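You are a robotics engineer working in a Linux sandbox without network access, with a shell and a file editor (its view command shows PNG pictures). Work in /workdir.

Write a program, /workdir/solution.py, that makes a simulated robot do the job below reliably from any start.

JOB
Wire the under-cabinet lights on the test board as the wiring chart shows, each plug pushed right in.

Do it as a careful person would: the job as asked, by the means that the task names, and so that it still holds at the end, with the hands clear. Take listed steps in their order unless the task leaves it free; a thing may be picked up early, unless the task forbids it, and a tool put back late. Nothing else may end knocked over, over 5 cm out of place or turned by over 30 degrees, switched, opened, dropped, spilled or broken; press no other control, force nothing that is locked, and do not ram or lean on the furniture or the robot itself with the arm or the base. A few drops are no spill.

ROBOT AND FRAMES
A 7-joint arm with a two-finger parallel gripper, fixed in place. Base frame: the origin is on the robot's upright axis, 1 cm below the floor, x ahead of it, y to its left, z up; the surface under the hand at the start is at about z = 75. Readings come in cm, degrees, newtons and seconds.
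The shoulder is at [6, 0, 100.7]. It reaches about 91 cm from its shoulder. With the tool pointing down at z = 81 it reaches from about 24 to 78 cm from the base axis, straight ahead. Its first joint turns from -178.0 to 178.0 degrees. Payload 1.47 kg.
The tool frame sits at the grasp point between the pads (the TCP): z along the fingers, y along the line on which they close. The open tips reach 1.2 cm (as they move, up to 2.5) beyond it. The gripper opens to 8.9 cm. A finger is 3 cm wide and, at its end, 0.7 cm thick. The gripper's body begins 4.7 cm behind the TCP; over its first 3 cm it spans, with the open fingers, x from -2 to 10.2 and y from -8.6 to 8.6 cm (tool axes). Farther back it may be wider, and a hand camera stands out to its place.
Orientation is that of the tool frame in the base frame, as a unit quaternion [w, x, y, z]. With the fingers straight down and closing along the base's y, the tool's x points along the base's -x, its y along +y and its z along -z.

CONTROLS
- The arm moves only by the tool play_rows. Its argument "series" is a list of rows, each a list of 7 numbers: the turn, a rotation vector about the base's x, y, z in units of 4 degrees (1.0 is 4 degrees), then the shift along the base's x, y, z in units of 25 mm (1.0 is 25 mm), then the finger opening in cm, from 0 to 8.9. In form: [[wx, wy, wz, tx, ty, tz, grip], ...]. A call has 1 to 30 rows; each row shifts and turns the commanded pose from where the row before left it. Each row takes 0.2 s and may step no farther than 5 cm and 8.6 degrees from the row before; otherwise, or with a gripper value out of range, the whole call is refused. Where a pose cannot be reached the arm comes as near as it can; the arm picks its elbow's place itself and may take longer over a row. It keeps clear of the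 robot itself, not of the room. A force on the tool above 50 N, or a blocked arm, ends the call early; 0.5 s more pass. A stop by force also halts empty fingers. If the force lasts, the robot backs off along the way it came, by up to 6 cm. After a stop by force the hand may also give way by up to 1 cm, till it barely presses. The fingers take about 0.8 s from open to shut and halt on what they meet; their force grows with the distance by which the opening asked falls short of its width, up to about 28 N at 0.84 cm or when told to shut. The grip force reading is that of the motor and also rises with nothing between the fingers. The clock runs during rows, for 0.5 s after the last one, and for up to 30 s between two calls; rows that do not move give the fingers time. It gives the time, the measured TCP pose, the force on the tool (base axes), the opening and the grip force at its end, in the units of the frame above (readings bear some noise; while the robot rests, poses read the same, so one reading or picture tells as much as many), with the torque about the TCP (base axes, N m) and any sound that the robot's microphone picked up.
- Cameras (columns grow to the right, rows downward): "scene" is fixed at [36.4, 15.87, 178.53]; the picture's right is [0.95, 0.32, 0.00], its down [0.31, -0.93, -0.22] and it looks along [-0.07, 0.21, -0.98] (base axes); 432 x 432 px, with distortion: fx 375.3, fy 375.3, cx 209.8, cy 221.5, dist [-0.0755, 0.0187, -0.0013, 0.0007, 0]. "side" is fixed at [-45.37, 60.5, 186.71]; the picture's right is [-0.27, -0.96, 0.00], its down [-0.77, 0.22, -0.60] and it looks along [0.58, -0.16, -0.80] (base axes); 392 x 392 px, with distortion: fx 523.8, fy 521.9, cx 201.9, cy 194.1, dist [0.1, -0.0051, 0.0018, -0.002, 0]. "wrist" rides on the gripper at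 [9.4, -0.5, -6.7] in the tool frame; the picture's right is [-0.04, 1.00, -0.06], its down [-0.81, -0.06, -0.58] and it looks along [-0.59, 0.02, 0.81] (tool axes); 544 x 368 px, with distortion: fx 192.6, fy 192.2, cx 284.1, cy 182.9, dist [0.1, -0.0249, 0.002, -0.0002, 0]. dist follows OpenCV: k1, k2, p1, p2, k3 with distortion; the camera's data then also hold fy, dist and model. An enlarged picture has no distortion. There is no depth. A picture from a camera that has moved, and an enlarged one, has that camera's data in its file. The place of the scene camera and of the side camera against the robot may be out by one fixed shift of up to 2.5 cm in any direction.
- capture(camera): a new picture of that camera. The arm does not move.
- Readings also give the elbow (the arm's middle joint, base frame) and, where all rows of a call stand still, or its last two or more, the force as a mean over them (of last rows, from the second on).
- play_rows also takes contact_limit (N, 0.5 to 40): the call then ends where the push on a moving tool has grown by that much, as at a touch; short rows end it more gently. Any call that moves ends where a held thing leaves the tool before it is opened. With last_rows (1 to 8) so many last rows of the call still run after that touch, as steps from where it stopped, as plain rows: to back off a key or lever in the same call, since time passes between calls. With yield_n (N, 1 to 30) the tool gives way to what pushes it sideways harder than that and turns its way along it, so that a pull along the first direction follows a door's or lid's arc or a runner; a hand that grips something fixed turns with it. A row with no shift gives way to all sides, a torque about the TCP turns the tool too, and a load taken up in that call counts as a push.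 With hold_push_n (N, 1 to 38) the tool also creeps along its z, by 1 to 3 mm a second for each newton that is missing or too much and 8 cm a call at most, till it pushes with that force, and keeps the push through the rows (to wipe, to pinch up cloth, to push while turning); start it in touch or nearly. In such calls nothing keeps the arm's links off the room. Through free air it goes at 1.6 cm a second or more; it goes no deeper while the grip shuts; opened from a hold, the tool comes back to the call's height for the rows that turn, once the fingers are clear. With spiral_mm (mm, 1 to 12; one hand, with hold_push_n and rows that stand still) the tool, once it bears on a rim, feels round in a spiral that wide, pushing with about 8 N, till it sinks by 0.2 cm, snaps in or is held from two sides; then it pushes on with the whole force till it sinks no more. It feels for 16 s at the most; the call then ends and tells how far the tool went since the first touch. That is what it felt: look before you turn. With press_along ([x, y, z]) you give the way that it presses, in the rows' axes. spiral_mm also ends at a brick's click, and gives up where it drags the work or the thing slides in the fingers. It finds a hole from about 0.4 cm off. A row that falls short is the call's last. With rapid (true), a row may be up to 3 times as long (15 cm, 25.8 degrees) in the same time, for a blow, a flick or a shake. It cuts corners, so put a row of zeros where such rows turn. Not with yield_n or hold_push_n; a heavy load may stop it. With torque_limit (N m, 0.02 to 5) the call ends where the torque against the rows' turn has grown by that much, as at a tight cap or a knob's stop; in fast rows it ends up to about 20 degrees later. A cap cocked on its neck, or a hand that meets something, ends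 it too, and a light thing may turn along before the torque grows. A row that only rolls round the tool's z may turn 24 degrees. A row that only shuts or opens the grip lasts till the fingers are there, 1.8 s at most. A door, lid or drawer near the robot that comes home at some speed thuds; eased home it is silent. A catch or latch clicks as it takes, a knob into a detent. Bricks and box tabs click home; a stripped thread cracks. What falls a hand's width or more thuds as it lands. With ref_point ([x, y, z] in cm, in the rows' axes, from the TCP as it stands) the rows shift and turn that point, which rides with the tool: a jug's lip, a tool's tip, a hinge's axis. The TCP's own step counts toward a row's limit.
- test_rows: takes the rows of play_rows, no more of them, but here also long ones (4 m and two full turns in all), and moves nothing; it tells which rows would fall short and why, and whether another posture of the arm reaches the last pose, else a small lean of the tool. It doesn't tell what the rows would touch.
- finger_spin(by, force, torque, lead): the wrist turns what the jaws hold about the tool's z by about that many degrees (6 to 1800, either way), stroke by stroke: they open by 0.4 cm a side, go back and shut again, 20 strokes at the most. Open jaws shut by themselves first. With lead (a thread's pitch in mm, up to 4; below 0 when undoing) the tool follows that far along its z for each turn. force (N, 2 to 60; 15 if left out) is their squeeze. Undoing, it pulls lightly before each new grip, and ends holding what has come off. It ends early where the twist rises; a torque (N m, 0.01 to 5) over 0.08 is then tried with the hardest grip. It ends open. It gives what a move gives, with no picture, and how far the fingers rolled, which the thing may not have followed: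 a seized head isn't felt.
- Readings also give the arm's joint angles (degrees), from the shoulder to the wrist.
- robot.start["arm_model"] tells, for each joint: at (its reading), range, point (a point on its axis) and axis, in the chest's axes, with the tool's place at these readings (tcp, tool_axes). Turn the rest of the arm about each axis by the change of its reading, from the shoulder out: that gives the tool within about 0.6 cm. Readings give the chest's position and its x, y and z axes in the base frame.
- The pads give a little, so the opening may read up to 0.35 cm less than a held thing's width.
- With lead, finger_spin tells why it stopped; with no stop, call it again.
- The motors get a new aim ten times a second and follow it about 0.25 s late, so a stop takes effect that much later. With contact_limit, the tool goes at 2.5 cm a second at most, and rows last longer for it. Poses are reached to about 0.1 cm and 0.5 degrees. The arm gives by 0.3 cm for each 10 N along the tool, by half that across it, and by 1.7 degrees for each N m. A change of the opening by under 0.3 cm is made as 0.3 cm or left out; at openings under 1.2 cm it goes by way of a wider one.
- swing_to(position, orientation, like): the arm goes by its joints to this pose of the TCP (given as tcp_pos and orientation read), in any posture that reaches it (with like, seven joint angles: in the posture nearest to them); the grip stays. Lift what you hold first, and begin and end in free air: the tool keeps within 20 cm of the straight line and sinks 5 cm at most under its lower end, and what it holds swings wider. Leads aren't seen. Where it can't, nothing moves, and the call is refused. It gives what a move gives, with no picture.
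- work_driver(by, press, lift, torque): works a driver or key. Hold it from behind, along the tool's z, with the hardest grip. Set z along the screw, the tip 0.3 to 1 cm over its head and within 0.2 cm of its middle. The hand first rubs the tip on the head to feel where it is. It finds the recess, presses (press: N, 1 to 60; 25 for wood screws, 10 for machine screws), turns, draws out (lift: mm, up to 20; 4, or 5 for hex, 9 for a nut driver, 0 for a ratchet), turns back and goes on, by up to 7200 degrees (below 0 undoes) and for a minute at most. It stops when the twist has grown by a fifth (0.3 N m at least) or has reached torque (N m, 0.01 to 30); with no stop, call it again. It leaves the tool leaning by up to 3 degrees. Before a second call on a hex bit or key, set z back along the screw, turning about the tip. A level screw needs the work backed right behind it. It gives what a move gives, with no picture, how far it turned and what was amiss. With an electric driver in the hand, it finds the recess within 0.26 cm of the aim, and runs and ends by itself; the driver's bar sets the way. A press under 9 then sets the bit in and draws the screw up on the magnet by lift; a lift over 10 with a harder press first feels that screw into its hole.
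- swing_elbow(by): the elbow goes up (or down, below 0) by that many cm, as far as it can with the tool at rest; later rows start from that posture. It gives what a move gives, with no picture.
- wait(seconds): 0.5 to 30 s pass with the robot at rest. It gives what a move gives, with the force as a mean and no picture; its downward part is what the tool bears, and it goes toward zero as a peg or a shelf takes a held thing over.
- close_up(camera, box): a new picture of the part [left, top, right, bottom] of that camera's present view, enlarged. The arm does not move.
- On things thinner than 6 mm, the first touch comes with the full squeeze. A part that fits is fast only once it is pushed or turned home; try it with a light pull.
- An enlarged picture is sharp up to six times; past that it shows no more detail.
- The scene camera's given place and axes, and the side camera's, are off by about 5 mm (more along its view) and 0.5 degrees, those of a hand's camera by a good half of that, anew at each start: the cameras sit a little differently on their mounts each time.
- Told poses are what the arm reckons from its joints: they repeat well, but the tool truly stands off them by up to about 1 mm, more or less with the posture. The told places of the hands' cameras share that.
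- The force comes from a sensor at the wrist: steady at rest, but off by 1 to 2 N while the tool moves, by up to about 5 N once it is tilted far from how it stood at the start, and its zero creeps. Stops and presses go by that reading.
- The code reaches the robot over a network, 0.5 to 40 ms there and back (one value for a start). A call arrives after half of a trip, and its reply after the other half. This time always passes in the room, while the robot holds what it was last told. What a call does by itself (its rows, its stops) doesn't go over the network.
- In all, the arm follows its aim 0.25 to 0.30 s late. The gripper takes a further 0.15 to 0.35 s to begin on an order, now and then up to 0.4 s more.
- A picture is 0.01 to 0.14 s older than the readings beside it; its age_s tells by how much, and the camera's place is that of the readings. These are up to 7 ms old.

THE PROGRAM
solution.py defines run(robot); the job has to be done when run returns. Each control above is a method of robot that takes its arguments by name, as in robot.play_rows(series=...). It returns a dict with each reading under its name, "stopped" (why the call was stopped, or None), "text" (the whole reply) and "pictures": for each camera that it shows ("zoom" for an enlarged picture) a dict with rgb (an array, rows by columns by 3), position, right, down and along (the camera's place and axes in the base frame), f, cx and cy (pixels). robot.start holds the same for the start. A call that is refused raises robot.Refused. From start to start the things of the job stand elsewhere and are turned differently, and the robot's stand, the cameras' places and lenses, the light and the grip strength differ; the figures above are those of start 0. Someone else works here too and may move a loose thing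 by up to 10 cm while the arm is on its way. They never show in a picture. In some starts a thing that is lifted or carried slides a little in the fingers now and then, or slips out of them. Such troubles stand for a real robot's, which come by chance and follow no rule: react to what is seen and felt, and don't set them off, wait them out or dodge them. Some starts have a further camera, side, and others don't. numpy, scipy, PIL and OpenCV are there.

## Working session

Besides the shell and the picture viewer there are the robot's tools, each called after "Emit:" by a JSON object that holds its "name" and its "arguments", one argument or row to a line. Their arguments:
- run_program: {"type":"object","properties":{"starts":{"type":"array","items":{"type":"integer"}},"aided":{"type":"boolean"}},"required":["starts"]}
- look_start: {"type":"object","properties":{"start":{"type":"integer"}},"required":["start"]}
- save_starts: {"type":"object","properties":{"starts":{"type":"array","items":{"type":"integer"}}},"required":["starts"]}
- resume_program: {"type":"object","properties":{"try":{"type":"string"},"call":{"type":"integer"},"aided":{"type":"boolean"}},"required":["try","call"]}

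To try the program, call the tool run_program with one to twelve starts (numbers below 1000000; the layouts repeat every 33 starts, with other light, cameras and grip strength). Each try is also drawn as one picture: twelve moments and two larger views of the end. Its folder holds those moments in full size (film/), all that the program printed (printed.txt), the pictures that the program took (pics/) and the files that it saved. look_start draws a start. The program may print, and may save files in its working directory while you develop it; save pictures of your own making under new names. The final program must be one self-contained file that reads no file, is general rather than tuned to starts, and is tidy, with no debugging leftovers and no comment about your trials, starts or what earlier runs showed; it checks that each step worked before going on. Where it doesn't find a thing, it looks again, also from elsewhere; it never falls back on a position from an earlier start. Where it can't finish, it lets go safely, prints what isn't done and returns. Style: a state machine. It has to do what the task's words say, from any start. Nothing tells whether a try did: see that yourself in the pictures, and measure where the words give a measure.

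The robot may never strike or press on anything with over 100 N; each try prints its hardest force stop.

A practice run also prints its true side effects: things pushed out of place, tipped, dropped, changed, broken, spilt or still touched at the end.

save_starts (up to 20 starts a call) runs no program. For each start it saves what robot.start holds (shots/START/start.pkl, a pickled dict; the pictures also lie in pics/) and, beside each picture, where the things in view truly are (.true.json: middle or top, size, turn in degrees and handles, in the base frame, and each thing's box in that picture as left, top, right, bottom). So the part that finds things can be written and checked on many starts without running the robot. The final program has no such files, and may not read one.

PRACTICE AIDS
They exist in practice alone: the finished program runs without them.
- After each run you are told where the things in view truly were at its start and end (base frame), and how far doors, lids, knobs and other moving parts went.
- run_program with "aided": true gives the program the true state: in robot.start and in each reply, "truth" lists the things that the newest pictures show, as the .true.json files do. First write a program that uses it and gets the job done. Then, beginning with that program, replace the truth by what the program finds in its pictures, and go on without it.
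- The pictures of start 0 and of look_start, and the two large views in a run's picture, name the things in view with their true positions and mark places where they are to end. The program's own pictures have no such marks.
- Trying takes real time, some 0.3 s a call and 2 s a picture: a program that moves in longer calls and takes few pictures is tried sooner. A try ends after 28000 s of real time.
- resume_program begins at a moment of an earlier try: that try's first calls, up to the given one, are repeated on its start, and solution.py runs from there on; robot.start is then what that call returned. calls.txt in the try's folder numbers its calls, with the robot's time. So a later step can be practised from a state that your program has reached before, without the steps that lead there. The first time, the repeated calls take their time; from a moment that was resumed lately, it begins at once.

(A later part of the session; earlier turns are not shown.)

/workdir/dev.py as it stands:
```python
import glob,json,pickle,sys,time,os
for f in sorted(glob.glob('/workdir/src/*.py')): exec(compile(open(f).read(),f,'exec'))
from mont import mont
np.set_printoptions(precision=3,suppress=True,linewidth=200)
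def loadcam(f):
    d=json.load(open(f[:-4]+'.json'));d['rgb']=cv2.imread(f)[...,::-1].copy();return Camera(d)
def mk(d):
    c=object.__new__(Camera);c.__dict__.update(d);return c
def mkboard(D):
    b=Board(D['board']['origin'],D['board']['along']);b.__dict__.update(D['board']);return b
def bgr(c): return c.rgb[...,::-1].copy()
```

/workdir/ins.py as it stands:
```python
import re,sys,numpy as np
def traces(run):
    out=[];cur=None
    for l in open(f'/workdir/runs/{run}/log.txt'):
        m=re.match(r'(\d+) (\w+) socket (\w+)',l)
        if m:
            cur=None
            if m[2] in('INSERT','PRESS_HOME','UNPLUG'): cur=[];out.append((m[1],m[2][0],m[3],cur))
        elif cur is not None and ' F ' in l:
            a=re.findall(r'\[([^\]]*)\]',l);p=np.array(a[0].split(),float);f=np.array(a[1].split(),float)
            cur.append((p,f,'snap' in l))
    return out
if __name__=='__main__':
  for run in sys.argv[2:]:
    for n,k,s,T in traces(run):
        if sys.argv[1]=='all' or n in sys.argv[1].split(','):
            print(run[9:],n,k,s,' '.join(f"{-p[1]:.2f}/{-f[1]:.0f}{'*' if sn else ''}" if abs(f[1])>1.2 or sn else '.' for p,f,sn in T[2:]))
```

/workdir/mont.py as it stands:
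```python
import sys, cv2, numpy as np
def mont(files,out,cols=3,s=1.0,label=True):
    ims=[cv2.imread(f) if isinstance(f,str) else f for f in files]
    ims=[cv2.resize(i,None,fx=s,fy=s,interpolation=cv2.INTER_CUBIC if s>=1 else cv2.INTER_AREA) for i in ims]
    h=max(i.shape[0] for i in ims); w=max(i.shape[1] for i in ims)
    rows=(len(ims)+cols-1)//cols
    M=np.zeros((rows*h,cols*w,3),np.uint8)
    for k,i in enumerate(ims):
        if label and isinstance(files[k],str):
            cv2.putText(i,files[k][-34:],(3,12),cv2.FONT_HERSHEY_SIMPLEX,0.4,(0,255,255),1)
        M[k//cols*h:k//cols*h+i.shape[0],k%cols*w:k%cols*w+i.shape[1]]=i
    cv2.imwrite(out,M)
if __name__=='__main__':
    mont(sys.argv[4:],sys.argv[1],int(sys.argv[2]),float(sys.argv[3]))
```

```bash
cd /workdir && cat src/30_view.py src/40_plug.py src/25_chart.py; cat build.sh exp.sh harness.py
```

```text
# ---------------------------------------------------------------------------------------------- the table from above

CELL = 0.05
COLOURS = ("black", "white")
AREA = np.array([[-40.0, -42.0], [57.0, 3.0]])


def ramp(x, zero, one):
    return np.clip((x - zero) / (one - zero), 0, 1).astype(np.float32)


def tint_and_light(rgb, blur):
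    """How blue and how bright each pixel is: wood is yellow, while the leads have no colour."""
    image = cv2.GaussianBlur(rgb.astype(np.float32), (0, 0), blur)
    red, green, blue = cv2.split(image)
    return np.log((blue + 10) / np.sqrt((red + 10) * (green + 10))), np.maximum(np.maximum(red, green), blue) + 4


def lead_masks(tint, light, ground_tint, ground_light, neutral, least_light=0.0):
    """For each colour of lead, how surely each pixel belongs to one."""
    plain = ramp((tint - ground_tint) / np.maximum(neutral - ground_tint, 0.08), 0.22, 0.65)
    plain *= cv2.erode(ramp(tint - neutral, 0.3, 0.2), disc(2))
    shade = light / np.maximum(ground_light, least_light)
    return {"black": np.maximum(ramp(light / ground_light, 0.48, 0.28), plain * ramp(shade, 0.6, 0.5)),
            "white": plain * ramp(shade, 0.5, 0.65)}


def broad_median(image, low, high):
    small = cv2.resize(ramp(image, low, high) * 255, None, fx=0.25, fy=0.25, interpolation=cv2.INTER_AREA)
    small = cv2.medianBlur(np.round(small).astype(np.uint8), 37).astype(np.float32)
    return cv2.resize(small, image.shape[1::-1]) * ((high - low) / 255) + low


class TopView(Camera):
    """Pictures from one place, joined into a single one that looks straight down on the table."""

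    def __init__(self, cameras, board, table_z):
        self.level = np.array([0, 0, table_z + 0.2])
        self.pos, self.dist = cameras[0].pos, np.zeros(5)
        self.axes = np.array([board.along, -board.inward, -UP])
        self.size = (np.ptp(AREA, axis=0) / CELL).astype(int)
        self.focal = np.full(2, (self.pos[2] - self.level[2]) / CELL)
        self.centre = (board.flat(self.pos) - [AREA[0, 0], AREA[1, 1]]) * [1, -1] / CELL
        self.rgb, depth = np.zeros((*self.size[::-1], 3), np.uint8), np.zeros(self.size[::-1], np.float32)
        for camera in cameras:
            corners = camera.size * np.array([[0.3, 0.3], [0.7, 0.3], [0.7, 0.7], [0.3, 0.7]])
            warp = cv2.getPerspectiveTransform(np.float32(corners), np.float32(self.project(camera.on_plane(corners, self.level))))
            inside = np.float32(camera.margin(np.dstack(np.meshgrid(*map(np.arange, camera.size)))))
            inside = cv2.warpPerspective(inside, warp, self.size)
            cv2.copyTo(cv2.warpPerspective(camera.rgb, warp, self.size), np.uint8(inside > depth), self.rgb)
            depth = np.maximum(depth, inside)
        u, v = np.meshgrid(AREA[0, 0] + np.arange(self.size[0]) * CELL, AREA[1, 1] - np.arange(self.size[1]) * CELL, sparse=True)
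        faces = np.interp(np.arange(self.size[0]), *self.project(board.sockets).T)
        self.shown = (np.arange(self.size[1])[:, None] > faces + 0.5 / CELL) | (u < SOCKET_SPACING[0] - 12)
        self.sort_pixels(u, v, depth > 0)

    def sort_pixels(self, u, v, seen):
        """Finds the table's edges and the leads: by their colour on the table, and as thin lines beyond it."""
        tint, self.light = tint_and_light(self.rgb, 0.8)
        rows, columns = abs(v[:, 0] + 15) < 12, abs(u[0] - 12) < 32
        middle = rows[:, None] & columns & seen
        wood_tint, wood_light = np.median(tint[middle]), np.median(self.light[middle])
        ground_tint = broad_median(np.where(self.shown, tint, wood_tint), -1.0, 0.3)
        ground_light = broad_median(np.where(self.shown, self.light, 0.5 * wood_light), 4, 259)
        self.neutral = np.percentile(tint[middle & (self.light > 0.7 * ground_light)], 99.2)
        bare = (abs(tint - self.neutral) > 0.4 * (self.neutral - wood_tint)) & (self.light > 0.62 * wood_light)
        gaps_u = u[0, ndi.maximum_filter1d(bare[rows].mean(0), 5) < 0.2]
        gaps_v = v[bare[:, columns].mean(1) < 0.35, 0]
        self.edges = (gaps_u[gaps_u < -25].max(initial=AREA[0, 0]) + 0.2, gaps_u[gaps_u > 45].min(initial=AREA[1, 0]) - 0.3,
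                      gaps_v[gaps_v < -25].max(initial=AREA[0, 1]) + 0.3)
        self.table = (u > self.edges[0]) & (u < self.edges[1]) & (v > self.edges[2]) & self.shown & seen
        masks = lead_masks(tint, self.light, np.maximum(ground_tint, wood_tint - 0.1), ground_light, self.neutral, 0.8 * wood_light)
        lines = {"black": ramp(cv2.morphologyEx(self.light, cv2.MORPH_CLOSE, disc(6)) / self.light, 1.3, 2.0),
                 "white": ramp(self.light / cv2.morphologyEx(self.light, cv2.MORPH_OPEN, disc(6)), 1.15, 1.5)
                 * ramp(self.light / wood_light, 0.45, 0.65)}
        self.masks = {colour: np.where(self.table, masks[colour], lines[colour]) * self.shown for colour in COLOURS}
        self.tape = cv2.dilate(np.uint8(tint > self.neutral + 0.25), disc(3)) > 0


# ---------------------------------------------------------------------------------------------- plugs

BARREL, BARREL_RADIUS = 0.9, 0.275
BODY, BODY_HALF = 2.55, 0.55
SLEEVE = 0.78
CABLE_RADIUS = 0.18


def plug_parts():
    """Corner points of a plug's body, sleeve and barrel; x runs forward from the body's front."""
    def rings(*cuts):
        return np.array([[x, r * np.cos(a), r * np.sin(a)] for x, r in cuts for a in np.arange(20) * np.pi / 10])

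    rounding = 0.12
    ball = unit(np.array([d for d in itertools.product((-1, 0, 1), repeat=3) if any(d)], float)) * rounding
    inner = BODY_HALF - rounding
    corners = np.array(list(itertools.product((-rounding, rounding - BODY), (-inner, inner), (-inner, inner))))
    return [(corners[:, None] + ball).reshape(-1, 3), rings((-BODY, 0.39), (-BODY - SLEEVE, 0.225)),
            rings((0, BARREL_RADIUS), (BARREL - 0.28, BARREL_RADIUS), (BARREL, 0.16))]


PLUG_PARTS = plug_parts()


class Plug:
    """A plug's pose: the middle of its body's front, and its heading, upward tilt and roll in radians."""

    def __init__(self, colour, pos, yaw, tilt=0.0, roll=0.0, scale=1.0):
        self.colour, self.pos, self.scale = colour, np.asarray(pos, float), scale
        self.yaw, self.tilt, self.roll = yaw, tilt, (roll + np.pi / 4) % (np.pi / 2) - np.pi / 4
        self.axes = Rotation.from_euler("ZYX", [yaw, -tilt, roll]).as_matrix()
        self.heading = np.array([np.cos(yaw), np.sin(yaw), 0.0])
        self.numbers = np.array([*self.pos, yaw, tilt, roll, scale])

    def with_numbers(self, numbers):
        return Plug(self.colour, numbers[:3], *numbers[3:])

    def place(self, points):
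        return self.pos + np.asarray(points) @ self.axes.T * self.scale

    def at(self, x):
        return self.place([x, 0, 0])

    @property
    def middle(self):
        return self.at(-BODY / 2)

    def cover(self, camera):
        """The pixels of a picture that the plug takes up."""
        image = np.zeros(camera.size[::-1], np.uint8)
        for part in PLUG_PARTS:
            cv2.fillConvexPoly(image, cv2.convexHull(np.round(camera.project(self.place(part))).astype(np.int32)), 1)
        return image

    def outline(self, camera):
        """Points of the plug that make its outline in a picture, the outward way there, and their part."""
        pieces, hulls = [], []
        for number, part in enumerate(PLUG_PARTS):
            px = camera.project(self.place(part))
            order = cv2.convexHull(np.float32(px), returnPoints=False)[:, 0]
            hulls.append(np.float32(px[order]))
            order = np.append(order, order[0])
            sides = np.diff(px[order], axis=0)
            run = np.append(0, np.cumsum(np.linalg.norm(sides, axis=1)))
            stops = np.linspace(0, run[-1], 60 if number == 0 else 24, endpoint=False)
            points = np.column_stack([np.interp(stops, run, c) for c in part[order].T])
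            outward = unit(sides[np.searchsorted(run, stops, "right") - 1] @ [[0, -1], [1, 0]])
            pieces.append((points, outward, np.full(len(stops), number)))
        points, outward, parts = map(np.concatenate, zip(*pieces))
        px = camera.project(self.place(points))
        shown = [all(cv2.pointPolygonTest(hull, tuple(p + 3 * n), False) < 0 for hull in hulls) for p, n in zip(px, outward)]
        shown &= camera.margin(px) > 3
        return points[shown], outward[shown], parts[shown]


def fit_plug(guess, spread, views, reaches, start=None):
    """Fits the plug's outline to edges in (camera, one mask for each part) views; gives the share that was met, too."""
    plug, share = start or guess, 0.0
    for reach in reaches:
        edges = []
        for camera, masks in views:
            density = camera.focal[0] / ((plug.middle - camera.pos) @ camera.axes[2])
            points, outward, parts = plug.outline(camera)
            points, outward, parts = (x[parts < len(masks)] for x in (points, outward, parts))
            if len(points) < 10:
                return plug, 0.0
            px, offsets = camera.project(plug.place(points)), np.arange(-0.6, 0.6, 0.01)
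            line = px[:, None] + outward[:, None] * offsets[:, None] * density
            profiles = np.choose(parts[:, None], [sample(mask, line) for mask in masks])
            fall = -ndi.gaussian_filter1d(profiles, 3, axis=1, order=1) * 7.5
            best = (fall * np.exp(-0.5 * (offsets / reach) ** 2)).argmax(1)
            strength = ramp(fall[np.arange(len(best)), best], 0.1, 0.5)
            edges.append((camera, points, outward / density, line[np.arange(len(best)), best], strength))

        def misses(numbers):
            moved = plug.with_numbers(numbers)
            return np.concatenate([((c.project(moved.place(p)) - found) * n).sum(1) for c, p, n, found, _ in edges])

        weights, tolerance = np.concatenate([e[4] for e in edges]), max(reach / 4, 0.02)
        for _ in range(2):
            miss = misses(plug.numbers)
            slopes = np.column_stack([(misses(plug.numbers + d) - miss) / 1e-4 for d in np.eye(7) * 1e-4])
            trust = weights / (1 + (miss / tolerance) ** 2) / (3 * tolerance) ** 2
            stiffness = slopes.T * trust @ slopes + np.diag(1 / np.square(spread))
            pull = slopes.T @ (trust * miss) + (plug.numbers - guess.numbers) / np.square(spread)
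            plug = plug.with_numbers(plug.numbers - np.linalg.solve(stiffness, pull))
        share = float(np.mean(weights * np.exp(-0.5 * (misses(plug.numbers) / (2 * tolerance)) ** 2)))
    return plug, share


def close_masks(camera, neutral):
    """The leads' masks in a picture that shows little else than leads on wood."""
    tint, light = tint_and_light(camera.rgb, 1.0)
    wood = (tint < neutral - 0.1) & (light > 40) | (tint < np.percentile(tint, 10))
    return lead_masks(tint, light, np.percentile(tint[wood], 70), np.median(light[wood]), neutral)


def patch(xs, ys):
    return np.array([[x, y, 0] for x in xs for y in ys])


def find_plugs(view, colour, scale, seated):
    """The loose plugs of one colour in a top view, each with a score, the surest first."""
    mask = view.masks[colour]
    beside_bulk = cv2.dilate(cv2.erode(np.uint8(mask > 0.45), disc(0.27 / CELL)), disc(0.75 / CELL))
    mask = np.maximum(mask, 0.6 * beside_bulk * cv2.dilate(view.masks[COLOURS[colour == "black"]], disc(2)), dtype=np.float32)
    loose = (mask > 0.35) & view.table
    for plug in seated:
        loose &= cv2.dilate(plug.cover(view), disc(1)) == 0
    places = np.argwhere(cv2.erode(np.uint8(loose), disc(0.36 / CELL))[::3, ::3])[:8000, ::-1] * 3
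    if not len(places):
        return []
    inside = np.vstack([patch(np.linspace(-1.1, 1.1, 7), (-0.4, 0, 0.4)), patch((-1.5, -1.8, -2.1, -2.4), (0,))])
    around = np.vstack([patch((-1, -0.5, 0, 0.5, 1), (-1.1, -0.8, 0.8, 1.1)), patch((-2.3, -1.8, 1.6, 2.0), (-0.5, 0.5))])
    angles = np.radians(np.arange(0, 360, 7.5))
    scores = []
    for angle in angles:
        spin = turn(UP, np.degrees(angle)).T[:, :2] * scale / CELL
        scores.append(2 * sample(mask, places[:, None] + inside @ spin).mean(1) - sample(mask, places[:, None] + around @ spin).mean(1))
    scores, found = np.array(scores), []
    while scores.max() > 1.25 and len(found) < 80:
        turn_index, index = np.unravel_index(scores.argmax(), scores.shape)
        angle = angles[turn_index]
        scores[np.ix_(np.cos(angles - angle) > 0.8, np.linalg.norm(places - places[index], axis=1) < 0.8 / CELL)] = 0
        heading = np.array([np.cos(angle), np.sin(angle), 0]) @ view.axes
        middle = view.on_plane(places[index], view.level + UP * 0.4)
        guess = Plug(colour, middle + heading * BODY / 2 * scale, np.arctan2(heading[1], heading[0]), scale=scale)
        plug, share = fit_plug(guess, [0.5, 0.5, 0.01, 0.3, 0.01, 0.1, 0.02], [(view, [mask, mask])], [0.35, 0.25, 0.16])
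        body, barrel, sleeve = (np.log(sample(view.light, view.project(plug.place(patch(xs, (-0.15, 0, 0.15))))[None]))
                                for xs in (np.linspace(-2.2, -0.4, 5), np.linspace(0.3, 0.8, 5), np.linspace(-3.3, -2.8, 5)))
        metal = np.subtract(*(np.minimum(abs(x - np.median(body)), 0.4).mean() for x in (barrel, sleeve)))
        filled = sample(mask, view.project(plug.place(inside - [BODY / 2, 0, 0]))[None]).mean()
        found.append((share + 0.6 * metal + 1.5 * (filled - 1), plug))
    plugs, taken = [], np.zeros(mask.shape, bool)
    for score, plug in sorted(found, key=lambda f: -f[0]):
        cover = plug.cover(view) > 0
        if score > 0.3 and taken[cover].mean() < 0.4:
            plugs.append((score, plug))
            taken |= cover
    return plugs


# ---------------------------------------------------------------------------------------------- the chart

FEED_LINKS = [(0, 1), (2, 4)]
OUTLETS = [5, 6, 7, 8]
LIGHTS = {3: 3.9, 9: 3.9, 10: 1.8, 11: 1.8}  # socket: how far behind it the light's label lies
CHART_FOOT, CHART_SLOPE = 9.0, np.radians(55)


def flattened(camera, corner, right, down, size, cell):
    """The picture of a rectangle in space, as seen square on."""
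    grid = np.dstack(np.meshgrid(*[np.arange(0, side, cell) for side in size]))
    return sample(camera.rgb, camera.project(corner + grid @ np.array([right, down])), outside=0).astype(np.float32)


def letters(image, stroke):
    """Dark marks on a lighter ground: their boxes (left, top, width, height) and their shapes at a common size."""
    light = cv2.GaussianBlur(image[..., :2].mean(2), (0, 0), 1) + 4
    ink = light < 0.68 * cv2.morphologyEx(light, cv2.MORPH_CLOSE, disc(stroke))
    count, labels, stats, _ = cv2.connectedComponentsWithStats(np.uint8(ink), connectivity=4)
    shapes = []
    for label in range(1, count):
        left, top, width, height, _ = stats[label]
        shape = cv2.resize(np.float32(labels[top:top + height, left:left + width] == label), (24, 24), interpolation=cv2.INTER_AREA)
        shape = cv2.GaussianBlur(shape, (0, 0), 1.5).ravel()
        shapes.append((shape - shape.mean()) / (24 * shape.std() + 1e-6))
    return stats[1:, :4], np.array(shapes)


def label_place(board, socket):
    return board.sockets[socket] + board.inward * LIGHTS[socket] + UP * 1.2


def read_label(camera, board, socket):
    """The shape of the letter on a light, or None."""
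    cell = 0.03
    corner = label_place(board, socket) + 3 * (board.inward - board.along)
    boxes, shapes = letters(flattened(camera, corner, board.along, -board.inward, (6, 6), cell), 0.25 / cell)
    fitting = (abs(boxes[:, 2:] * cell - 1.1) < 0.45).all(1) & (abs((boxes[:, :2] + boxes[:, 2:] / 2) * cell - 3) < 1.6).all(1)
    return shapes[fitting][0] if fitting.sum() == 1 else None


def chart_place(board, u, up_the_sheet):
    foot = board.point(u, CHART_FOOT, board.origin[2] - SOCKET_HEIGHT)
    return foot + up_the_sheet * (board.inward * np.cos(CHART_SLOPE) + UP * np.sin(CHART_SLOPE))


def read_chart(camera, board, labels):
    """For each outlet of the splitter the socket of its light, from the letters that end the chart's last rows."""
    cell, corner = 0.05, chart_place(board, 6, 24)
    image = flattened(camera, corner, board.along, chart_place(board, 6, 23) - corner, (32, 24), cell)
    boxes, shapes = letters(image, 0.5 / cell)
    boxes = boxes * cell
    tall = (abs(boxes[:, 3] - 2.5) < 0.7) & (boxes[:, 2] > 0.7) & (boxes[:, 2] < 12)
    boxes, shapes = boxes[tall], shapes[tall]
    levels, rights = boxes[:, 1] + boxes[:, 3] / 2, boxes[:, 0] + boxes[:, 2]
    gaps = np.where(abs(levels[:, None] - levels) < 0.7, boxes[:, 0] - rights[:, None], np.inf)
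    followed = (gaps > -0.5) & (gaps < 2.2)
    row_ends = np.flatnonzero(followed.any(0) & ~followed.any(1) & (boxes[:, 2] < 3))
    likeness = shapes[row_ends] @ np.array(labels).T if len(row_ends) else np.zeros((0, 4))
    rows = [i for i in np.argsort(levels[row_ends]) if likeness[i].max() > 0.6][-4:]
    if len(rows) < 4 or np.ptp(np.diff(levels[row_ends[rows]])) > 1.0 or len(set(likeness[rows].argmax(1))) < 4:
        return None
    return [list(LIGHTS)[i] for i in likeness[rows].argmax(1)]


#!/bin/bash
# build.sh [rounds] [try call]  -> development build ; build.sh final
cd /workdir
if [ "$1" = final ]; then cat src/*.py > solution.py; else
R=None; [ -n "$2" ] && R="('$2',$3)"
( cat src/*.py harness.py; echo "RESUME=$R"; echo "STOP_ROUNDS=${1:-30}" ) > solution.py; fi
python3 -m py_compile solution.py && wc -l solution.py
#!/bin/bash
# exp.sh try call STATE rounds
./build.sh ${4:-0} $1 $2; sed -i "s/state=State\[S\['state'\]\]/state=State.$3/" solution.py

# ======== development harness (not part of the solution)
import pickle as _pk, time as _tm, os as _os, traceback as _tb
_LOG=open('log.txt','w'); np.set_printoptions(precision=2,suppress=True,linewidth=220)
def _log(*a): print(*a,file=_LOG,flush=True)
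_SKIP=('time','tcp_pos','orientation','wrist_force','wrist_torque','finger_gap','finger_force','joint angles','elbow','chest position','chest axes',"joints allow a turn about the tool's z of")
class _Proxy:
    def __init__(s,robot): s.r=robot;s.start=robot.start;s.Refused=robot.Refused;s.n=0;s.job=None;s.truth=[]
    def __getattr__(s,name):
        def call(**k):
            r=getattr(s.r,name)(**k);s.n+=1;j=s.job
            if name=='close_up':
                if r.get('truth'): s.truth.append(r['truth'])
            elif j is not None and j.links is not None and 'tcp_pos' in r:
                b=j.board;F=np.array([b.along,b.inward,UP]);p=np.array(r['tcp_pos'])
                ex=[l[:110] for l in r['text'].split('\n') if l.split(':')[0] not in _SKIP and 'mean force' not in l]
                _log('   ',s.n,r['time'],np.append(b.flat(p),p[2]-j.table_z),'F',np.round(F@r['wrist_force'],1),'g',r['finger_gap'],r['finger_force'],*ex,*([np.round(r['joint angles'])] if 'reach' in r['text'] else []))
            return r
        return call
def _plain(x):
    if isinstance(x,(Plug,Lead,Board,Camera,Bundle)): return ('__obj__',type(x).__name__,{k:_plain(v) for k,v in x.__dict__.items() if k not in ('sightings','rgb','masks','light','table','shown','tape')})
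    if isinstance(x,dict): return {k:_plain(v) for k,v in x.items()}
    if isinstance(x,(list,tuple)): return type(x)(_plain(v) for v in x)
    return x
def _unplain(x):
    if isinstance(x,tuple) and len(x)==3 and isinstance(x[0],str) and x[0]=='__obj__':
        o=object.__new__(globals()[x[1]]);o.__dict__.update(_unplain(x[2]));return o
    if isinstance(x,dict): return {k:_unplain(v) for k,v in x.items()}
    if isinstance(x,(list,tuple)): return type(x)(_unplain(v) for v in x)
    return x
def run(robot):
    px=_Proxy(robot);state=State.FIND_BOARD
    if RESUME:
        px.start=_pk.load(open(f'/workdir/runs/{RESUME[0]}/start.pkl','rb'));px.n=RESUME[1]
    _pk.dump(px.start,open('start.pkl','wb'))
    job=px.job=Job(px)
    if RESUME:
        f=open(f'/workdir/runs/{RESUME[0]}/states.pkl','rb')
        while True:
            S=_pk.load(f)[0]
            if S['n']==RESUME[1]: break
        job.__dict__.update(_unplain(S['job']));state=State[S['state']];h=job.hand;h.reading=robot.start;h.aim_pos,h.aim_axes,h.grip=S['hand']
    class _St:
        f=open('states.pkl','wb')
        def append(s,x): _pk.dump([x],s.f);s.f.flush()
    states=_St();last=None;seq=[];shots=[]
    cu=job.close_up
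    def close_up(*a):
        c=cu(*a);shots.append((px.n,_plain(c),job.hand.pos,job.hand.axes,px.truth[-1] if px.truth else None));return c
    job.close_up=close_up
    try:
        while state is not None:
            states.append(dict(n=px.n,state=state.name,job=_plain({k:(set(v) if isinstance(v,set) else v) for k,v in job.__dict__.items() if k not in ('robot','hand','close_up')}),hand=(job.hand.aim_pos,job.hand.aim_axes,job.hand.grip),truth=px.truth,shots=shots))
            px.truth=[];shots=[];t0=_tm.process_time();was=state
            _log(px.n,state.name,'socket',job.socket,'t',job.hand.reading['time'])
            state=job.step(state) if hasattr(job,'step') else getattr(job,state.value)()
            seq.append({'SURVEY':' s','CHOOSE':'','PULL_FREE':'F','INSPECT':'i','PICK_UP':'p','CARRY':'c','INSERT':f'{job.socket}','PRESS_HOME':'H','UNPLUG':'U','LAY_DOWN':'L'}.get(was.name,'' if was.name[:4] in ('FIND','READ','FEEL','FINI') else was.name))
            b=job.board
            if was.name=='FIND_SOCKETS': _log('  =',b.unsure(),np.bincount([s[3] for s in b.sightings]),b.misses.max(),b.flat(SHOULDER),job.table_z)
            if was.name=='FEEL_TABLE': _log('  =',job.table_z,job.scale,job.links,[job.socket_lean(s) for s in range(12)])
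            if was.name=='SURVEY':
                last=px.truth
                cv2.imwrite(f'top{px.n:04d}.jpg',job.view.rgb[...,::-1],[cv2.IMWRITE_JPEG_QUALITY,95,cv2.IMWRITE_JPEG_SAMPLING_FACTOR,cv2.IMWRITE_JPEG_SAMPLING_FACTOR_444])
                _log('  =',job.seated,[(len(B.plugs),len(B.pairings[0][1]),np.round([p[0] for p in B.pairings[:3]],1)) for B in job.bundles.values()],'cpu',round(_tm.process_time()-t0,1),__import__('resource').getrusage(0).ru_maxrss//1024,'MB')
            if was.name=='CHOOSE' and state.name in ('INSPECT','PULL_FREE'): _log('  =',job.move,b.flat(job.plug.pos),'hind',round(hindrance(job.leads,*job.move),1),'cpu',round(_tm.process_time()-t0,1))
            if was.name=='INSPECT': _log('  =',b.flat(job.plug.pos),round(job.plug.pos[2]-job.table_z,2),np.degrees([wrapped(job.plug.yaw-bearing(b.inward)),job.plug.tilt,job.plug.roll]),'share',round(getattr(job,'share',0),2))
            if was.name=='PICK_UP' and job.held: _log('  =',job.held.pos,np.degrees(job.held.tilt))
            if was.name=='INSERT' and hasattr(job,'seen'): _log('  =',job.seen[1],round(job.share,2))
            if was.name=='PULL_FREE': _log('  =',job.pulls,'cpu',round(_tm.process_time()-t0,1))
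            if job.rounds>STOP_ROUNDS: break
    except Exception: print(_tb.format_exc()[-700:])
    states.append(dict(n=px.n,state='END',job=_plain({k:v for k,v in job.__dict__.items() if k not in ('robot','hand','close_up')}),truth=px.truth,shots=shots))
    if last:
        b=job.board;pairs=set();dep={}
        for T in last:
            for i,t in enumerate(T[:-2]):
                if t['name'].endswith('lead') and all('plug' in x['name'] for x in T[i+1:i+3]):
                    so=[]
                    for x in T[i+1:i+3]:
                        d=np.array(x['centre'])-b.sockets+b.inward*1.215*job.scale;k=int(np.linalg.norm(d,axis=1).argmin())
                        so.append(k if np.linalg.norm(d[k])<1 else -1);dep[k]=round(float(d[k]@b.inward),1)
                    pairs.add(tuple(sorted(so)))
        _log('RESULT',sorted(pairs),'depth',min(dep.values()),max(dep.values()))
```

```bash
cd /workdir && cat rv.py t15.py seq.py ed.py lg.sh; ls runs | tr '\n' ' '; du -sh runs; df -h /workdir | tail -1
```

```text
from dev import *
import dev
exec(open('/workdir/harness.py').read().split('def _plain')[1].split('def run(')[0].join(['def _plain','']))
COLS=[(0,0,255),(0,170,0),(255,0,0),(255,0,255),(0,160,255),(200,200,0)]
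def load(run):
    f=open(f'/workdir/runs/{run}/states.pkl','rb');S=[]
    while f.peek(1): S+=pickle.load(f)
    for s in S: s['job']=_unplain(s['job']);s['shots']=_unplain(s['shots'])
    return S
def shot(run,sh):
    c=sh[1];c.rgb=cv2.imread(picmap(run)[sh[0]])[...,::-1].copy();return c
@functools.lru_cache(None)
def picmap(run):
    fs=sorted(glob.glob(f'/workdir/runs/{run}/pics/*zoom.png'),key=lambda f:int(f.split('/')[-1].split('_')[0]))
    ns=[int(l.split()[0]) for l in open(f'/workdir/runs/{run}/calls.txt') if 'close_up' in l]
    return dict(zip(ns[::-1],fs[::-1]))
def draw(c,p,im=None,col=(0,255,0)):
    im=bgr(c) if im is None else im
    pts,n,_=p.outline(c)
    for q in c.project(p.place(pts)): cv2.circle(im,tuple(np.int32(np.round(q*16))),14,col,-1,cv2.LINE_AA,4)
    return im
def topview(run,s):
    j=s['job'];T=j['view'];T.rgb=cv2.imread(f"/workdir/runs/{run}/top{s['n']:04d}.jpg")[...,::-1].copy();return T
def redo(run,s):
    T=topview(run,s);board=s['job']['board']
    u, v = np.meshgrid(AREA[0, 0] + np.arange(T.size[0]) * CELL, AREA[1, 1] - np.arange(T.size[1]) * CELL,sparse=True)
    faces = np.interp(np.arange(T.size[0]), *T.project(board.sockets).T)
    T.shown = (np.arange(T.size[1])[:, None] > faces + 0.5 / CELL) | (u < SOCKET_SPACING[0] - 12)
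    T.sort_pixels(u,v,cv2.dilate(T.rgb.max(2),disc(3))>1);return T
def annotated(run,s,nxt=None,lines=True):
    T=topview(run,s);im=bgr(T);j=s['job']
    for c in COLOURS:
        if lines:
            for k,l in enumerate(j['bundles'][c].pairings[0][1].values()): cv2.polylines(im,[np.int32(T.project(l))],False,COLS[k],2)
        for p,so in zip(j['bundles'][c].plugs,j['bundles'][c].sockets):
            if so is None: cv2.arrowedLine(im,*map(tuple,np.int32(T.project([p.at(-2.5),p.at(0)]))),(255,128,0),2)
    if nxt and nxt['state'] in ('INSPECT','PULL_FREE'): cv2.circle(im,tuple(np.int32(T.project(nxt['job']['plug'].middle))),50,(0,0,255),2)
    cv2.putText(im,f"{s['n']} {nxt['state'] if nxt else ''} {nxt['job']['socket'] if nxt else ''}",(150,760),0,1.6,(0,0,255),4)
    return im[:780]
if __name__=='__main__':
    run=sys.argv[1];S=load(run);I=[i for i,s in enumerate(S) if i and S[i-1]['state']=='SURVEY']
    sel=[I[int(k)] for k in sys.argv[2].split(',')] if len(sys.argv)>2 else I
    n=len(sel);cols=1 if n==1 else 2 if n<=6 else 3 if n<=15 else 4
    mont([annotated(run,S[i],S[i+1] if i+1<len(S) else None) for i in sel],'v/a.png',cols,min(0.8,0.95/cols))
from rv import *
def mkjob(run,s):
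    class R: start=pickle.load(open(f'/workdir/runs/{run}/start.pkl','rb'))
    job=Job(R);job.__dict__.update(s['job']);return job
if __name__=='__main__':
  for run,sel in (("013_start33",(6,12)),("013_start17",(12,13,14))):
    S=load(run);I=[i for i,s in enumerate(S) if i and S[i-1]['state']=='SURVEY'];B={}
    for k in sel:
        i=I[k];job=mkjob(run,S[i-1]);job.bundles=B;job.top_view=lambda p:redo(run,S[i])
        if run[-2:]=='33' and 0 not in job.seated: job.seated.append(0)
        t=time.time();job.survey();t1=time.time();job.doubts=5;st=job.choose();t2=time.time()
        print(run,S[i]['n'],job.seated,[(len(b.plugs),np.round([p[0] for p in b.pairings[:3]],1)) for b in B.values()],st.name,job.socket,round(t1-t,1),round(t2-t1,1))
        if st.name=='PULL_FREE': p=job.plan_pull();print(job.move,p[:2],job.board.flat(p[3]+job.board.origin),round(time.time()-t2,1))
import re,sys,glob,numpy as np
from ins import traces
for d in sorted(glob.glob(f'/workdir/runs/{sys.argv[1]}*'),key=lambda d:int(d.split('start')[-1])):
    run=d.split('/')[-1];T={n:t for n,k,s,t in traces(run)};out='';k=0;L=open(d+'/log.txt').read().split('\n');st=None;mem=''
    for l in L:
        m=re.match(r'(\d+) (\w+) socket (\w+)',l)
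        if m:
            st=m[2]
            if st=='SURVEY': out+=f' [{k}]';k+=1
            if st=='INSERT':
                t=T[m[1]];f=np.array([-x[1][1]>5 for x in t],int);tries=(np.diff(f)>0).sum()
                out+=m[3]+"'"*(tries-1)+('' if any(x[2] for x in t) else '!')
            out+={'PULL_FREE':'F','INSPECT':'i','PICK_UP':'p','CARRY':'c','PRESS_HOME':'H','UNPLUG':'U','LAY_DOWN':'L'}.get(st,'')
        elif st=='SURVEY' and l.startswith('  ='):
            for c,(n,a) in zip('bw',re.findall(r'\((\d+), \d+, array\(\[([^\]]*)\]',l)):
                a=np.array(a.split(','),float)
                if int(n)!=(4 if c=='b' else 8): out+=f'<{c}#{n}>'
                elif len(a)>1 and (a[1]-a[0]<6 or a[0]>5): out+=f'<{c}{a[0]:.0f},{a[1]:.0f}>'
            if 'MB' in l: mem=l.split('cpu')[1]
    if L[-2].startswith('RESULT'): mem+=' '+L[-2][7:].replace('[(0, 1), (2, 4), (3, 6), (5, 9), (7, 10), (8, 11)]','OK')
    print(run[4:],out.replace('ipc',''),mem)
def rep(f,*pairs):
    f='/workdir/'+f;s=open(f).read()
    for a,b in zip(pairs[::2],pairs[1::2]):
        assert s.count(a)==1,(s.count(a),a[:70]);s=s.replace(a,b)
    open(f,'w').write(s)
def between(f,a,b,new):
    f='/workdir/'+f;s=open(f).read();assert s.count(a)==1,(s.count(a),a);i=s.index(a);j=s.index(b,i+1) if b else len(s)
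    open(f,'w').write(s[:i]+new+s[j:])
#!/bin/bash
# lg.sh batch_start from to
awk -v a=$2 -v b=$3 '{ if ($1 ~ /^[0-9]+$/) n=$1; if (n>=a && n<=b) print }' runs/${1%_*}_start${1#*_}/log.txt | sed -E 's/ +/ /g; s/^ ([0-9]+) [0-9.]+ /\1 /' | cut -c1-170
004_start0 005_start0 005_start10 005_start13 005_start21 005_start38 006_start0 007_start0 008_start0 009_start10 009_start16 009_start17 009_start18 009_start19 009_start2 009_start24 009_start27 009_start33 009_start34 009_start38 009_start8 010_start2 011_start2 012_start2 013_start17 013_start18 013_start33 014_start1 014_start10 014_start17 014_start2 014_start3 014_start33 014_start4 014_start5 014_start6 014_start7 014_start8 014_start9 015_start11 015_start12 015_start13 015_start14 015_start15 015_start16 015_start17 016_start14 017_start17 018_start14 019_start17 3.4G	runs
/dev/vda        252G  5.2G   76G   7% /
```

```bash
cd /workdir && python3 rv.py 015_start16 0,3,6,9,12,15 && python3 seq.py 015 && python3 seq.py 014 2>&1 | cut -c1-250
```

```text
start11  [0]3 [1]5 [2]2 [3]10 [4]6 [5]4 [6]1 [7]0 [8]9 [9]8 [10]11 [11]7 [12]  6.1 295 MB [(0, 1), (2, 4), (3, 6), (5, 9), (7, 10)] depth 0.0 0.1
start12  [0]1 [1]5 [2]7 [3]0 [4]4 [5]<w10,11>2 [6]<w10,14>11 [7]<w10,13>8 [8]<w9,12>3 [9]<w9,12>6 [10]<w8,11> [11]<w#7>10 [12]<w21,21>ip [13]<w20,20>ip [14]<w19,19>F [15]<b6,6><w#1> [16]<b#1><w#5>L [17]<b#1><w21,21> [18]<b#1><w#4>L [19]<b#2><w21,21> [20]<b#1><w#5>3!L [21]<b#2><w21,21> [22]<b#1><w#6>i [23]<b#1><w21,21> [24]<b#1><w#5>3!L [25]<b#2><w21,21> [26]<b#1><w#6>i [27]<b#0><w21,21> [28]<b#0><w#6>3!L [29]<b#0><w21,21> [30]<b#0><w#5>3!L [31]<b#0><w21,21> [32]<b#0><w#3>3!L [33]<b#0><w21,21> [34]<b#0><w#6>  4.4 284 MB [(-1, 5), (0, 1), (2, 4), (3, 6), (7, 10)] depth -5.7 -0.0
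start13  [0]2 [1]5 [2]0 [3]7 [4]9 [5]8 [6]6 [7]10 [8]11 [9]3 [10]4 [11]1 [12]  4.8 281 MB [(0, 1), (2, 4), (3, 6), (5, 9), (7, 10)] depth 0.0 0.1
start14  [0]2 [1]3 [2]9 [3]7 [4]F [5]4 [6]6' [7]<w#6> [8]<w#6>5 [9]<b21,41><w14,21>F [10]<b20,42><w14,20>11 [11]<b19,43><w13,19>8 [12]<b18,42><w12,18>1 [13]<b17,53><w12,17>0 [14]<b16,51><w11,16>L [15]<b15,51><w#7> [16]<b15,50><w21,21>4 [17]<b14,50><w20,20>i [18]<b13,50><w19,19>10 [19]<b12,50><w18,18>F [20]<b12,50><w17,17>i [21]<b11,50><w16,16>F [22]<b11,50><w15,15>i [23]<b10,50><w15,15>F [24]<b10,50><w14,15>i [25]<b9,50><w13,17>F [26]<b9,50><w12,16>i [27]<b8,50><w12,15>F [28]<b8,50><w11,14>i [29]<b8,50><w11,15>F [30]<b7,50><w10,15>ip [31]<b7,50><w10,14>ip [32]<b6,50><w9,15>ip [33]<b6,50><w9,16>ip [34]<b6,50><w8,15>  4.9 300 MB [(0, 1), (2, 4), (3, 6), (5, 9), (7, 10)] depth -0.1 -0.0
start15  [0]6 [1]<w0,5>4 [2]2 [3]<w0,6>1 [4]<w0,6>0 [5]<w0,6>9 [6]<w0,6>10 [7]<w0,6>5 [8]8 [9]<w1,3>7 [10]<w1,4> [11]<w1,4>F [12]11 [13]ip [14]F [15]3 [16]<w5,12>  4.2 291 MB [(0, 1), (2, 4), (3, 6), (5, 9), (8, 11)] depth 0.0 0.1
start16  [0]3 [1]4 [2]11 [3]<b0,5>8 [4]<b0,4>9 [5]<b0,4>2 [6]F [7]1 [8]0 [9]F [10]F [11]7 [12]F [13]10 [14]F [15]F [16]F [17]F [18]ip [19]F [20]F [21]F [22]F [23]L [24]L [25]L [26]L [27]L [28]L [29]L [30]L [31]6 [32]F [33]5 [34]<w0,6>  7.1 304 MB [(0, 1), (2, 4), (3, 6), (5, 9), (8, 11)] depth -0.3 0.1
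start17  [0]6 [1]9 [2]3 [3]11 [4]4 [5]2 [6]F [7]1 [8]F [9]F [10]0'' [11]F [12]8 [13]F [14]7 [15]5 [16]L [17]<b8,8><w#7> [18]<b8,8><w21,21>F [19]<b21,40><w20,20>ip [20]<b20,40><w19,19>i [21]<b19,40><w18,18>F [22]<b18,40><w17,17>F [23]<b17,37><w16,16>i [24]<b16,38><w15,15>F [25]<b15,34><w15,15>i [26]<b15,35><w14,14>i [27]<b14,36><w13,13>F [28]<b13,33><w12,12>F [29]<b12,36><w12,12>ip [30]<b12,36><w11,11> [31]<b11,31><w11,11>ip [32]<b11,36><w10,10> [33]<b10,33><w10,10>ip [34]<b10,34><w9,9>  5.4 294 MB [(-1, 7), (0, 1), (2, 4), (3, 6), (5, 9)] depth -0.3 0.0
start1  [0]11 [1]3 [2]8 [3]10 [4]2 [5]7 [6]9 [7]F [8]6 [9]4 [10]1 [11]i 
start2  [0]11 [1]8 [2]6 [3]10 [4]4 [5]5 [6]F [7]3 [8]2 [9]1 [10]0 [11]9 [12] 
start3  [0]4 [1]8 [2]11 [3]2 [4]10 [5]5 [6]9 [7]6 [8]0 [9]1 [10]F 
start4  [0]<w0,3>1 [1]<w0,3>0 [2]<w0,3>5 [3]<w0,3>3 [4]<w0,3>6 [5]<w0,3>10 [6]11 [7]4 [8]2 [9]9 [10]F [11]7 [12]8 [13] 
start5  [0]6 [1]3 [2]0 [3]11 [4]5 [5]<b#3> [6]<b14,17>8 [7]<b#3> [8]<b21,21>2 [9]<b20,47>4 [10]<b19,49>1 [11]<b18,36>ip [12] 
start6  [0]<w0,2>5 [1]<w0,2>11 [2]7 [3]9 [4]6 [5]1 [6]4 [7]10 [8]8 [9]3 [10]2 [11]i 
start7  [0]9 [1]3 [2]5 [3]6 [4]10 [5]F [6]7 [7]1 [8]0 [9]F [10]2 [11]4 [12]8 [13]i 
start8  [0]<w0,4>11 [1]<w0,4>0 [2]<w0,4>1 [3]<w0,4>10' [4]<w0,4>9 [5]6 [6]8 [7]7 [8]5 [9]3 [10]4 [11]ip [12]F 
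start9  [0]5 [1]6 [2]7 [3]2 [4]9 [5]8 [6]3 [7]4 [8]F [9]1 [10]0 [11]11 [12]i 
start10  [0]2 [1]7 [2]1 [3]10 [4]5 [5]9 [6]8 [7]6 [8]0 [9]4 [10]3 [11]11 [12] 
start17  [0]6 [1]9 [2]3 [3]11 [4]8 [5]4 [6]2'' [7]F [8]F [9]1''''''' [10]F [11]F 
start33  [0]<w0,3>9 [1]<w0,3>7 [2]0 [3]1 [4]2 [5]11 [6]6 [7]5'' [8]F [9]4 [10]10 [11]ip 
```

View /workdir/v/a.png

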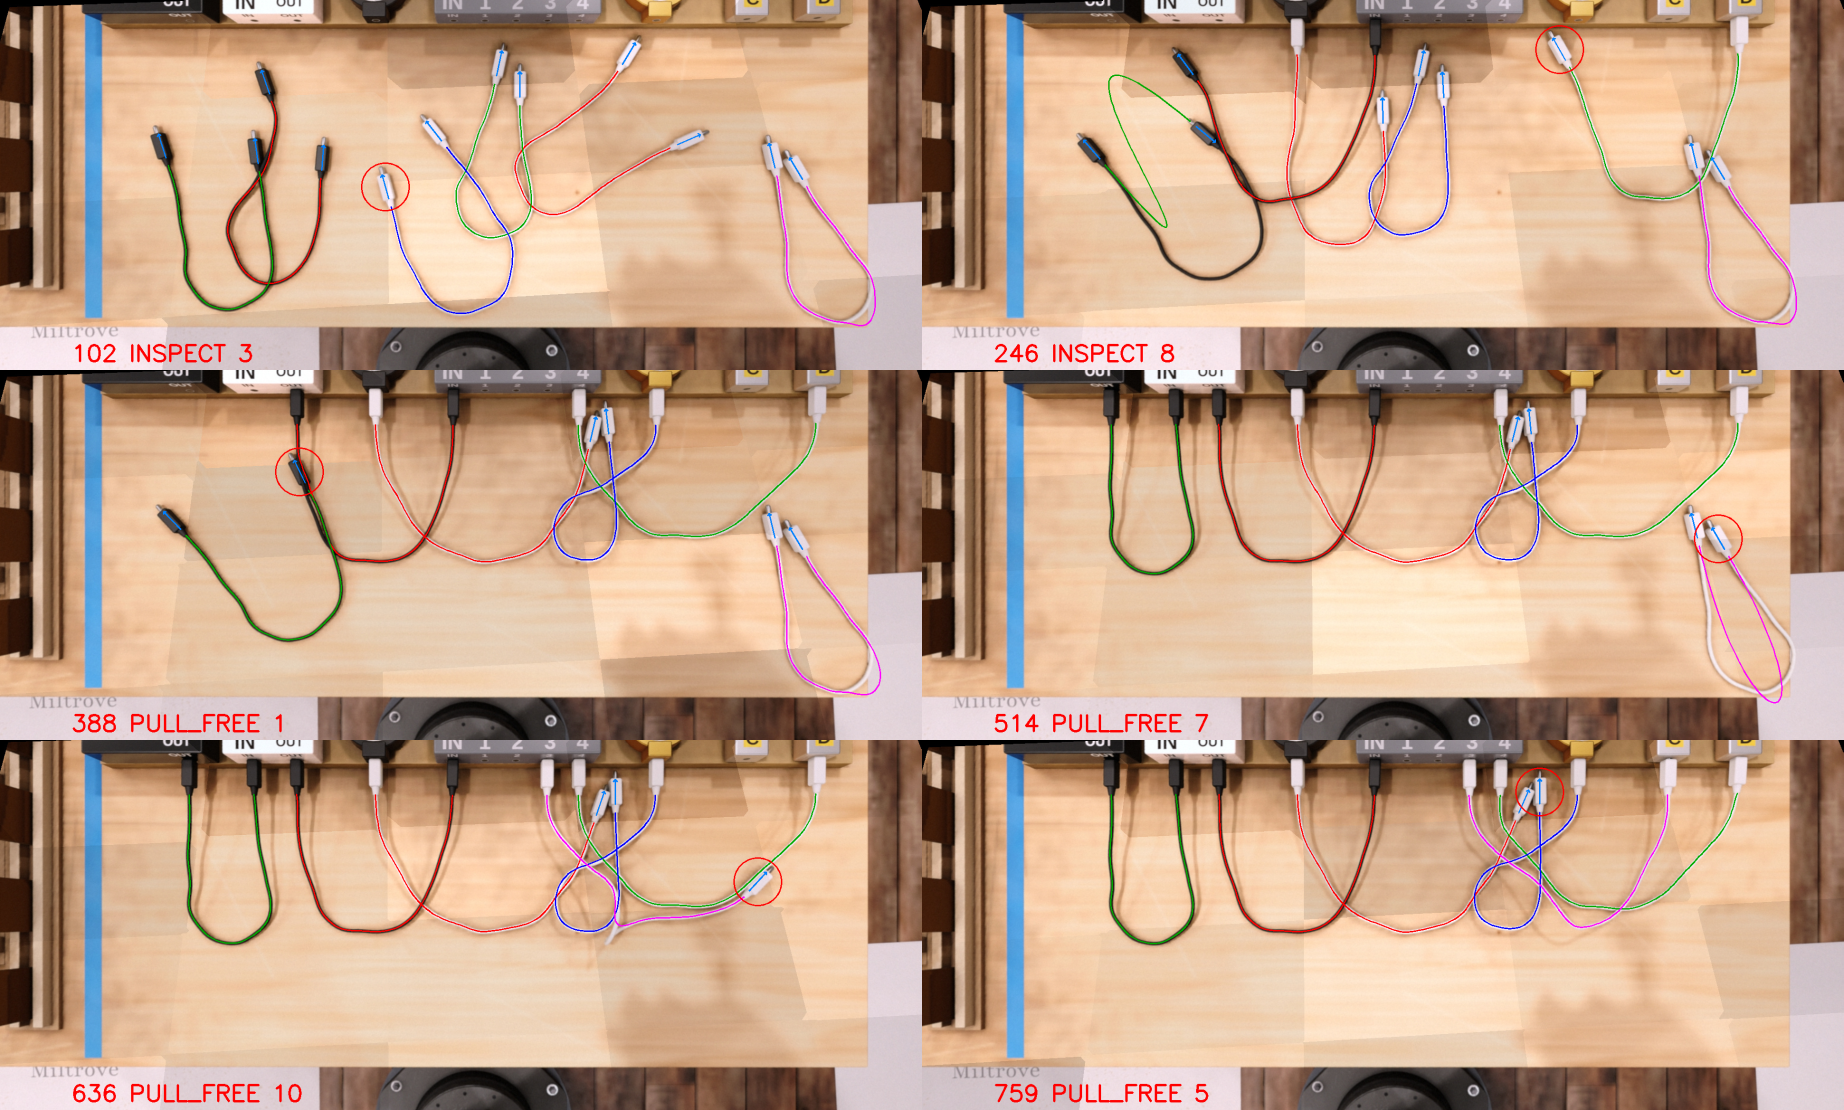

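View /workdir/start0/pics/000_scene.png

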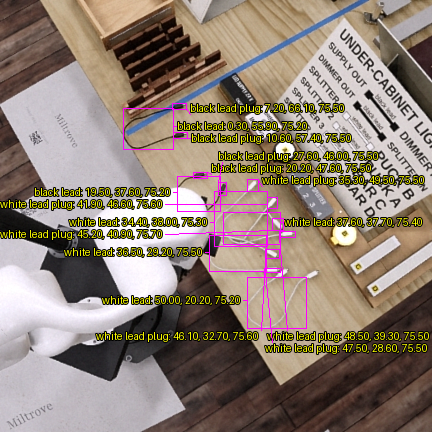

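```bash
cd /workdir && cp -r src src_ctx3 && cat dev.py && ./lg.sh 019_17 740 800 | head -40 && cat t14.py | head -50
```

```text
import glob,json,pickle,sys,time,os
for f in sorted(glob.glob('/workdir/src/*.py')): exec(compile(open(f).read(),f,'exec'))
from mont import mont
np.set_printoptions(precision=3,suppress=True,linewidth=200)
def loadcam(f):
    d=json.load(open(f[:-4]+'.json'));d['rgb']=cv2.imread(f)[...,::-1].copy();return Camera(d)
def mk(d):
    c=object.__new__(Camera);c.__dict__.update(d);return c
def mkboard(D):
    b=Board(D['board']['origin'],D['board']['along']);b.__dict__.update(D['board']);return b
def bgr(c): return c.rgb[...,::-1].copy()
740 WITHDRAW socket 10 t 796.5
741 [ 18.49 -13.3 10.95] F [-0.1 1.2 -0.2] g 1.79 0.4 stopped in row 4: the force on the tool changed by as much as was asked; the commanded pose now lies on the ro
742 [18.52 -9.08 9.9 ] F [ 0.1 -0.2 0.7] g 1.77 0.0
743 [18.5 -9.08 9.95] F [-0. 0.1 0.7] g 6.97 0.0
744 [18.4 -8.95 10.04] F [0.2 0.1 0.2] g 6.97 0.0
745 [ 18.52 -16.98 23.81] F [ 0.8 -0.6 0.5] g 6.97 0.1
from rv import *
def samples(runs):
    D=[]
    for run in runs:
        S=load(run)
        for i,s in enumerate(S[:-6]):
            if s['state']=='INSPECT' and [x['state'] for x in S[i+1:i+6]]==['PICK_UP','CARRY','INSERT','SURVEY','CHOOSE']:
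                j=s['job'];k=S[i+6]['job'];index,end=j['move'];lead=j['leads'][index];so=j['socket']
                new=[l for l in k['leads'] if so in l.sockets]
                if not new: continue
                line=new[0].line if new[0].sockets[end]==so else new[0].line[::-1]
                b=j['board'];sp=run_along(lead.line)[-1]/(NODES-1)
                goal=(b.sockets[so]+np.outer(BARREL-sp*np.arange(PLUG_NODES),b.inward))[:,:2]
                D.append((lead,end,goal,line,run,s['n'],b))
    return D
def dragged(self,held,goal,stiffness,memory,pd,lift):
        steps=16
        line, spacing = self.line, run_along(self.line)[-1] / (NODES - 1)
        pinned = np.concatenate([held] + [self.nodes(end)[:PLUG_NODES] for end in (0, 1) if self.sockets[end] is not None])
        first, second = (np.diff(np.eye(NODES), n, axis=0) for n in (1, 2))
        W=second.T * np.where(self.radii[1:-1] > 0.3, 100, 1) * stiffness
        bending = W @ second
        def normals(l): return unit(l[2:]-l[:-2])@[[0,1],[-1,0]]
        rest=memory*(second@line*normals(line)).sum(1,keepdims=True)*(self.radii[1:-1,None]<0.3)
        start, end = line[held].mean(0), goal.mean(0)
        spin = np.degrees(wrapped(bearing(goal[0] - goal[-1]) - bearing(line[held[0]] - line[held[-1]])))
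        speed = np.full(NODES, 0.1)
        weight=np.where(self.radii > 0.3, pd, 1.0)*np.where(abs(np.arange(NODES)[:,None]-pinned).min(1)<lift,0.05,1)
        for share in np.minimum(np.arange(1, steps + 3) / steps, 1):
            drag, wish = weight / (speed + 0.02), np.zeros((NODES, 2))
            drag[pinned] = 1e8
            wish[held] = start + share * (end - start) + (self.line[held] - start) @ turn(UP, share * spin)[:2, :2].T - line[held]
            sides = first @ line
            pull = (first[:, :, None] * unit(sides)[:, None]).reshape(NODES - 1, -1)
            shift = np.linalg.solve(np.kron(np.diag(drag) + bending, np.eye(2)) + 3e4 * pull.T @ pull,
                                    (drag[:, None] * wish - bending @ line+W@(rest*normals(line))).ravel()
                                    + 3e4 * pull.T @ (spacing - np.linalg.norm(sides, axis=1))).reshape(-1, 2)
            line, speed = line + shift, np.linalg.norm(shift, axis=1)
        return line
if __name__=='__main__':
  D=samples(sys.argv[1:]);print(len(D));R=[]
  for P in itertools.product((300,600,1200,2500),(0.5,0.75,1),(2,4,7),(8,)):
    e=[];a=[]
    for lead,end,goal,line,*_ in D:
        l=dragged(lead,Lead.nodes(end)[:5],goal,*P);d=np.linalg.norm(l-line,axis=1);a.append(d.mean())
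        if lead.sockets[1-end] is None: e.append(d[Lead.nodes(1-end)[2]])
    R.append((np.mean(a),np.mean(e),np.median(e),P))
  print(np.round(R[4][:3],2),R[4][3])
  for r in sorted(R)[:10]: print(np.round(r[:3],2),r[3])
```

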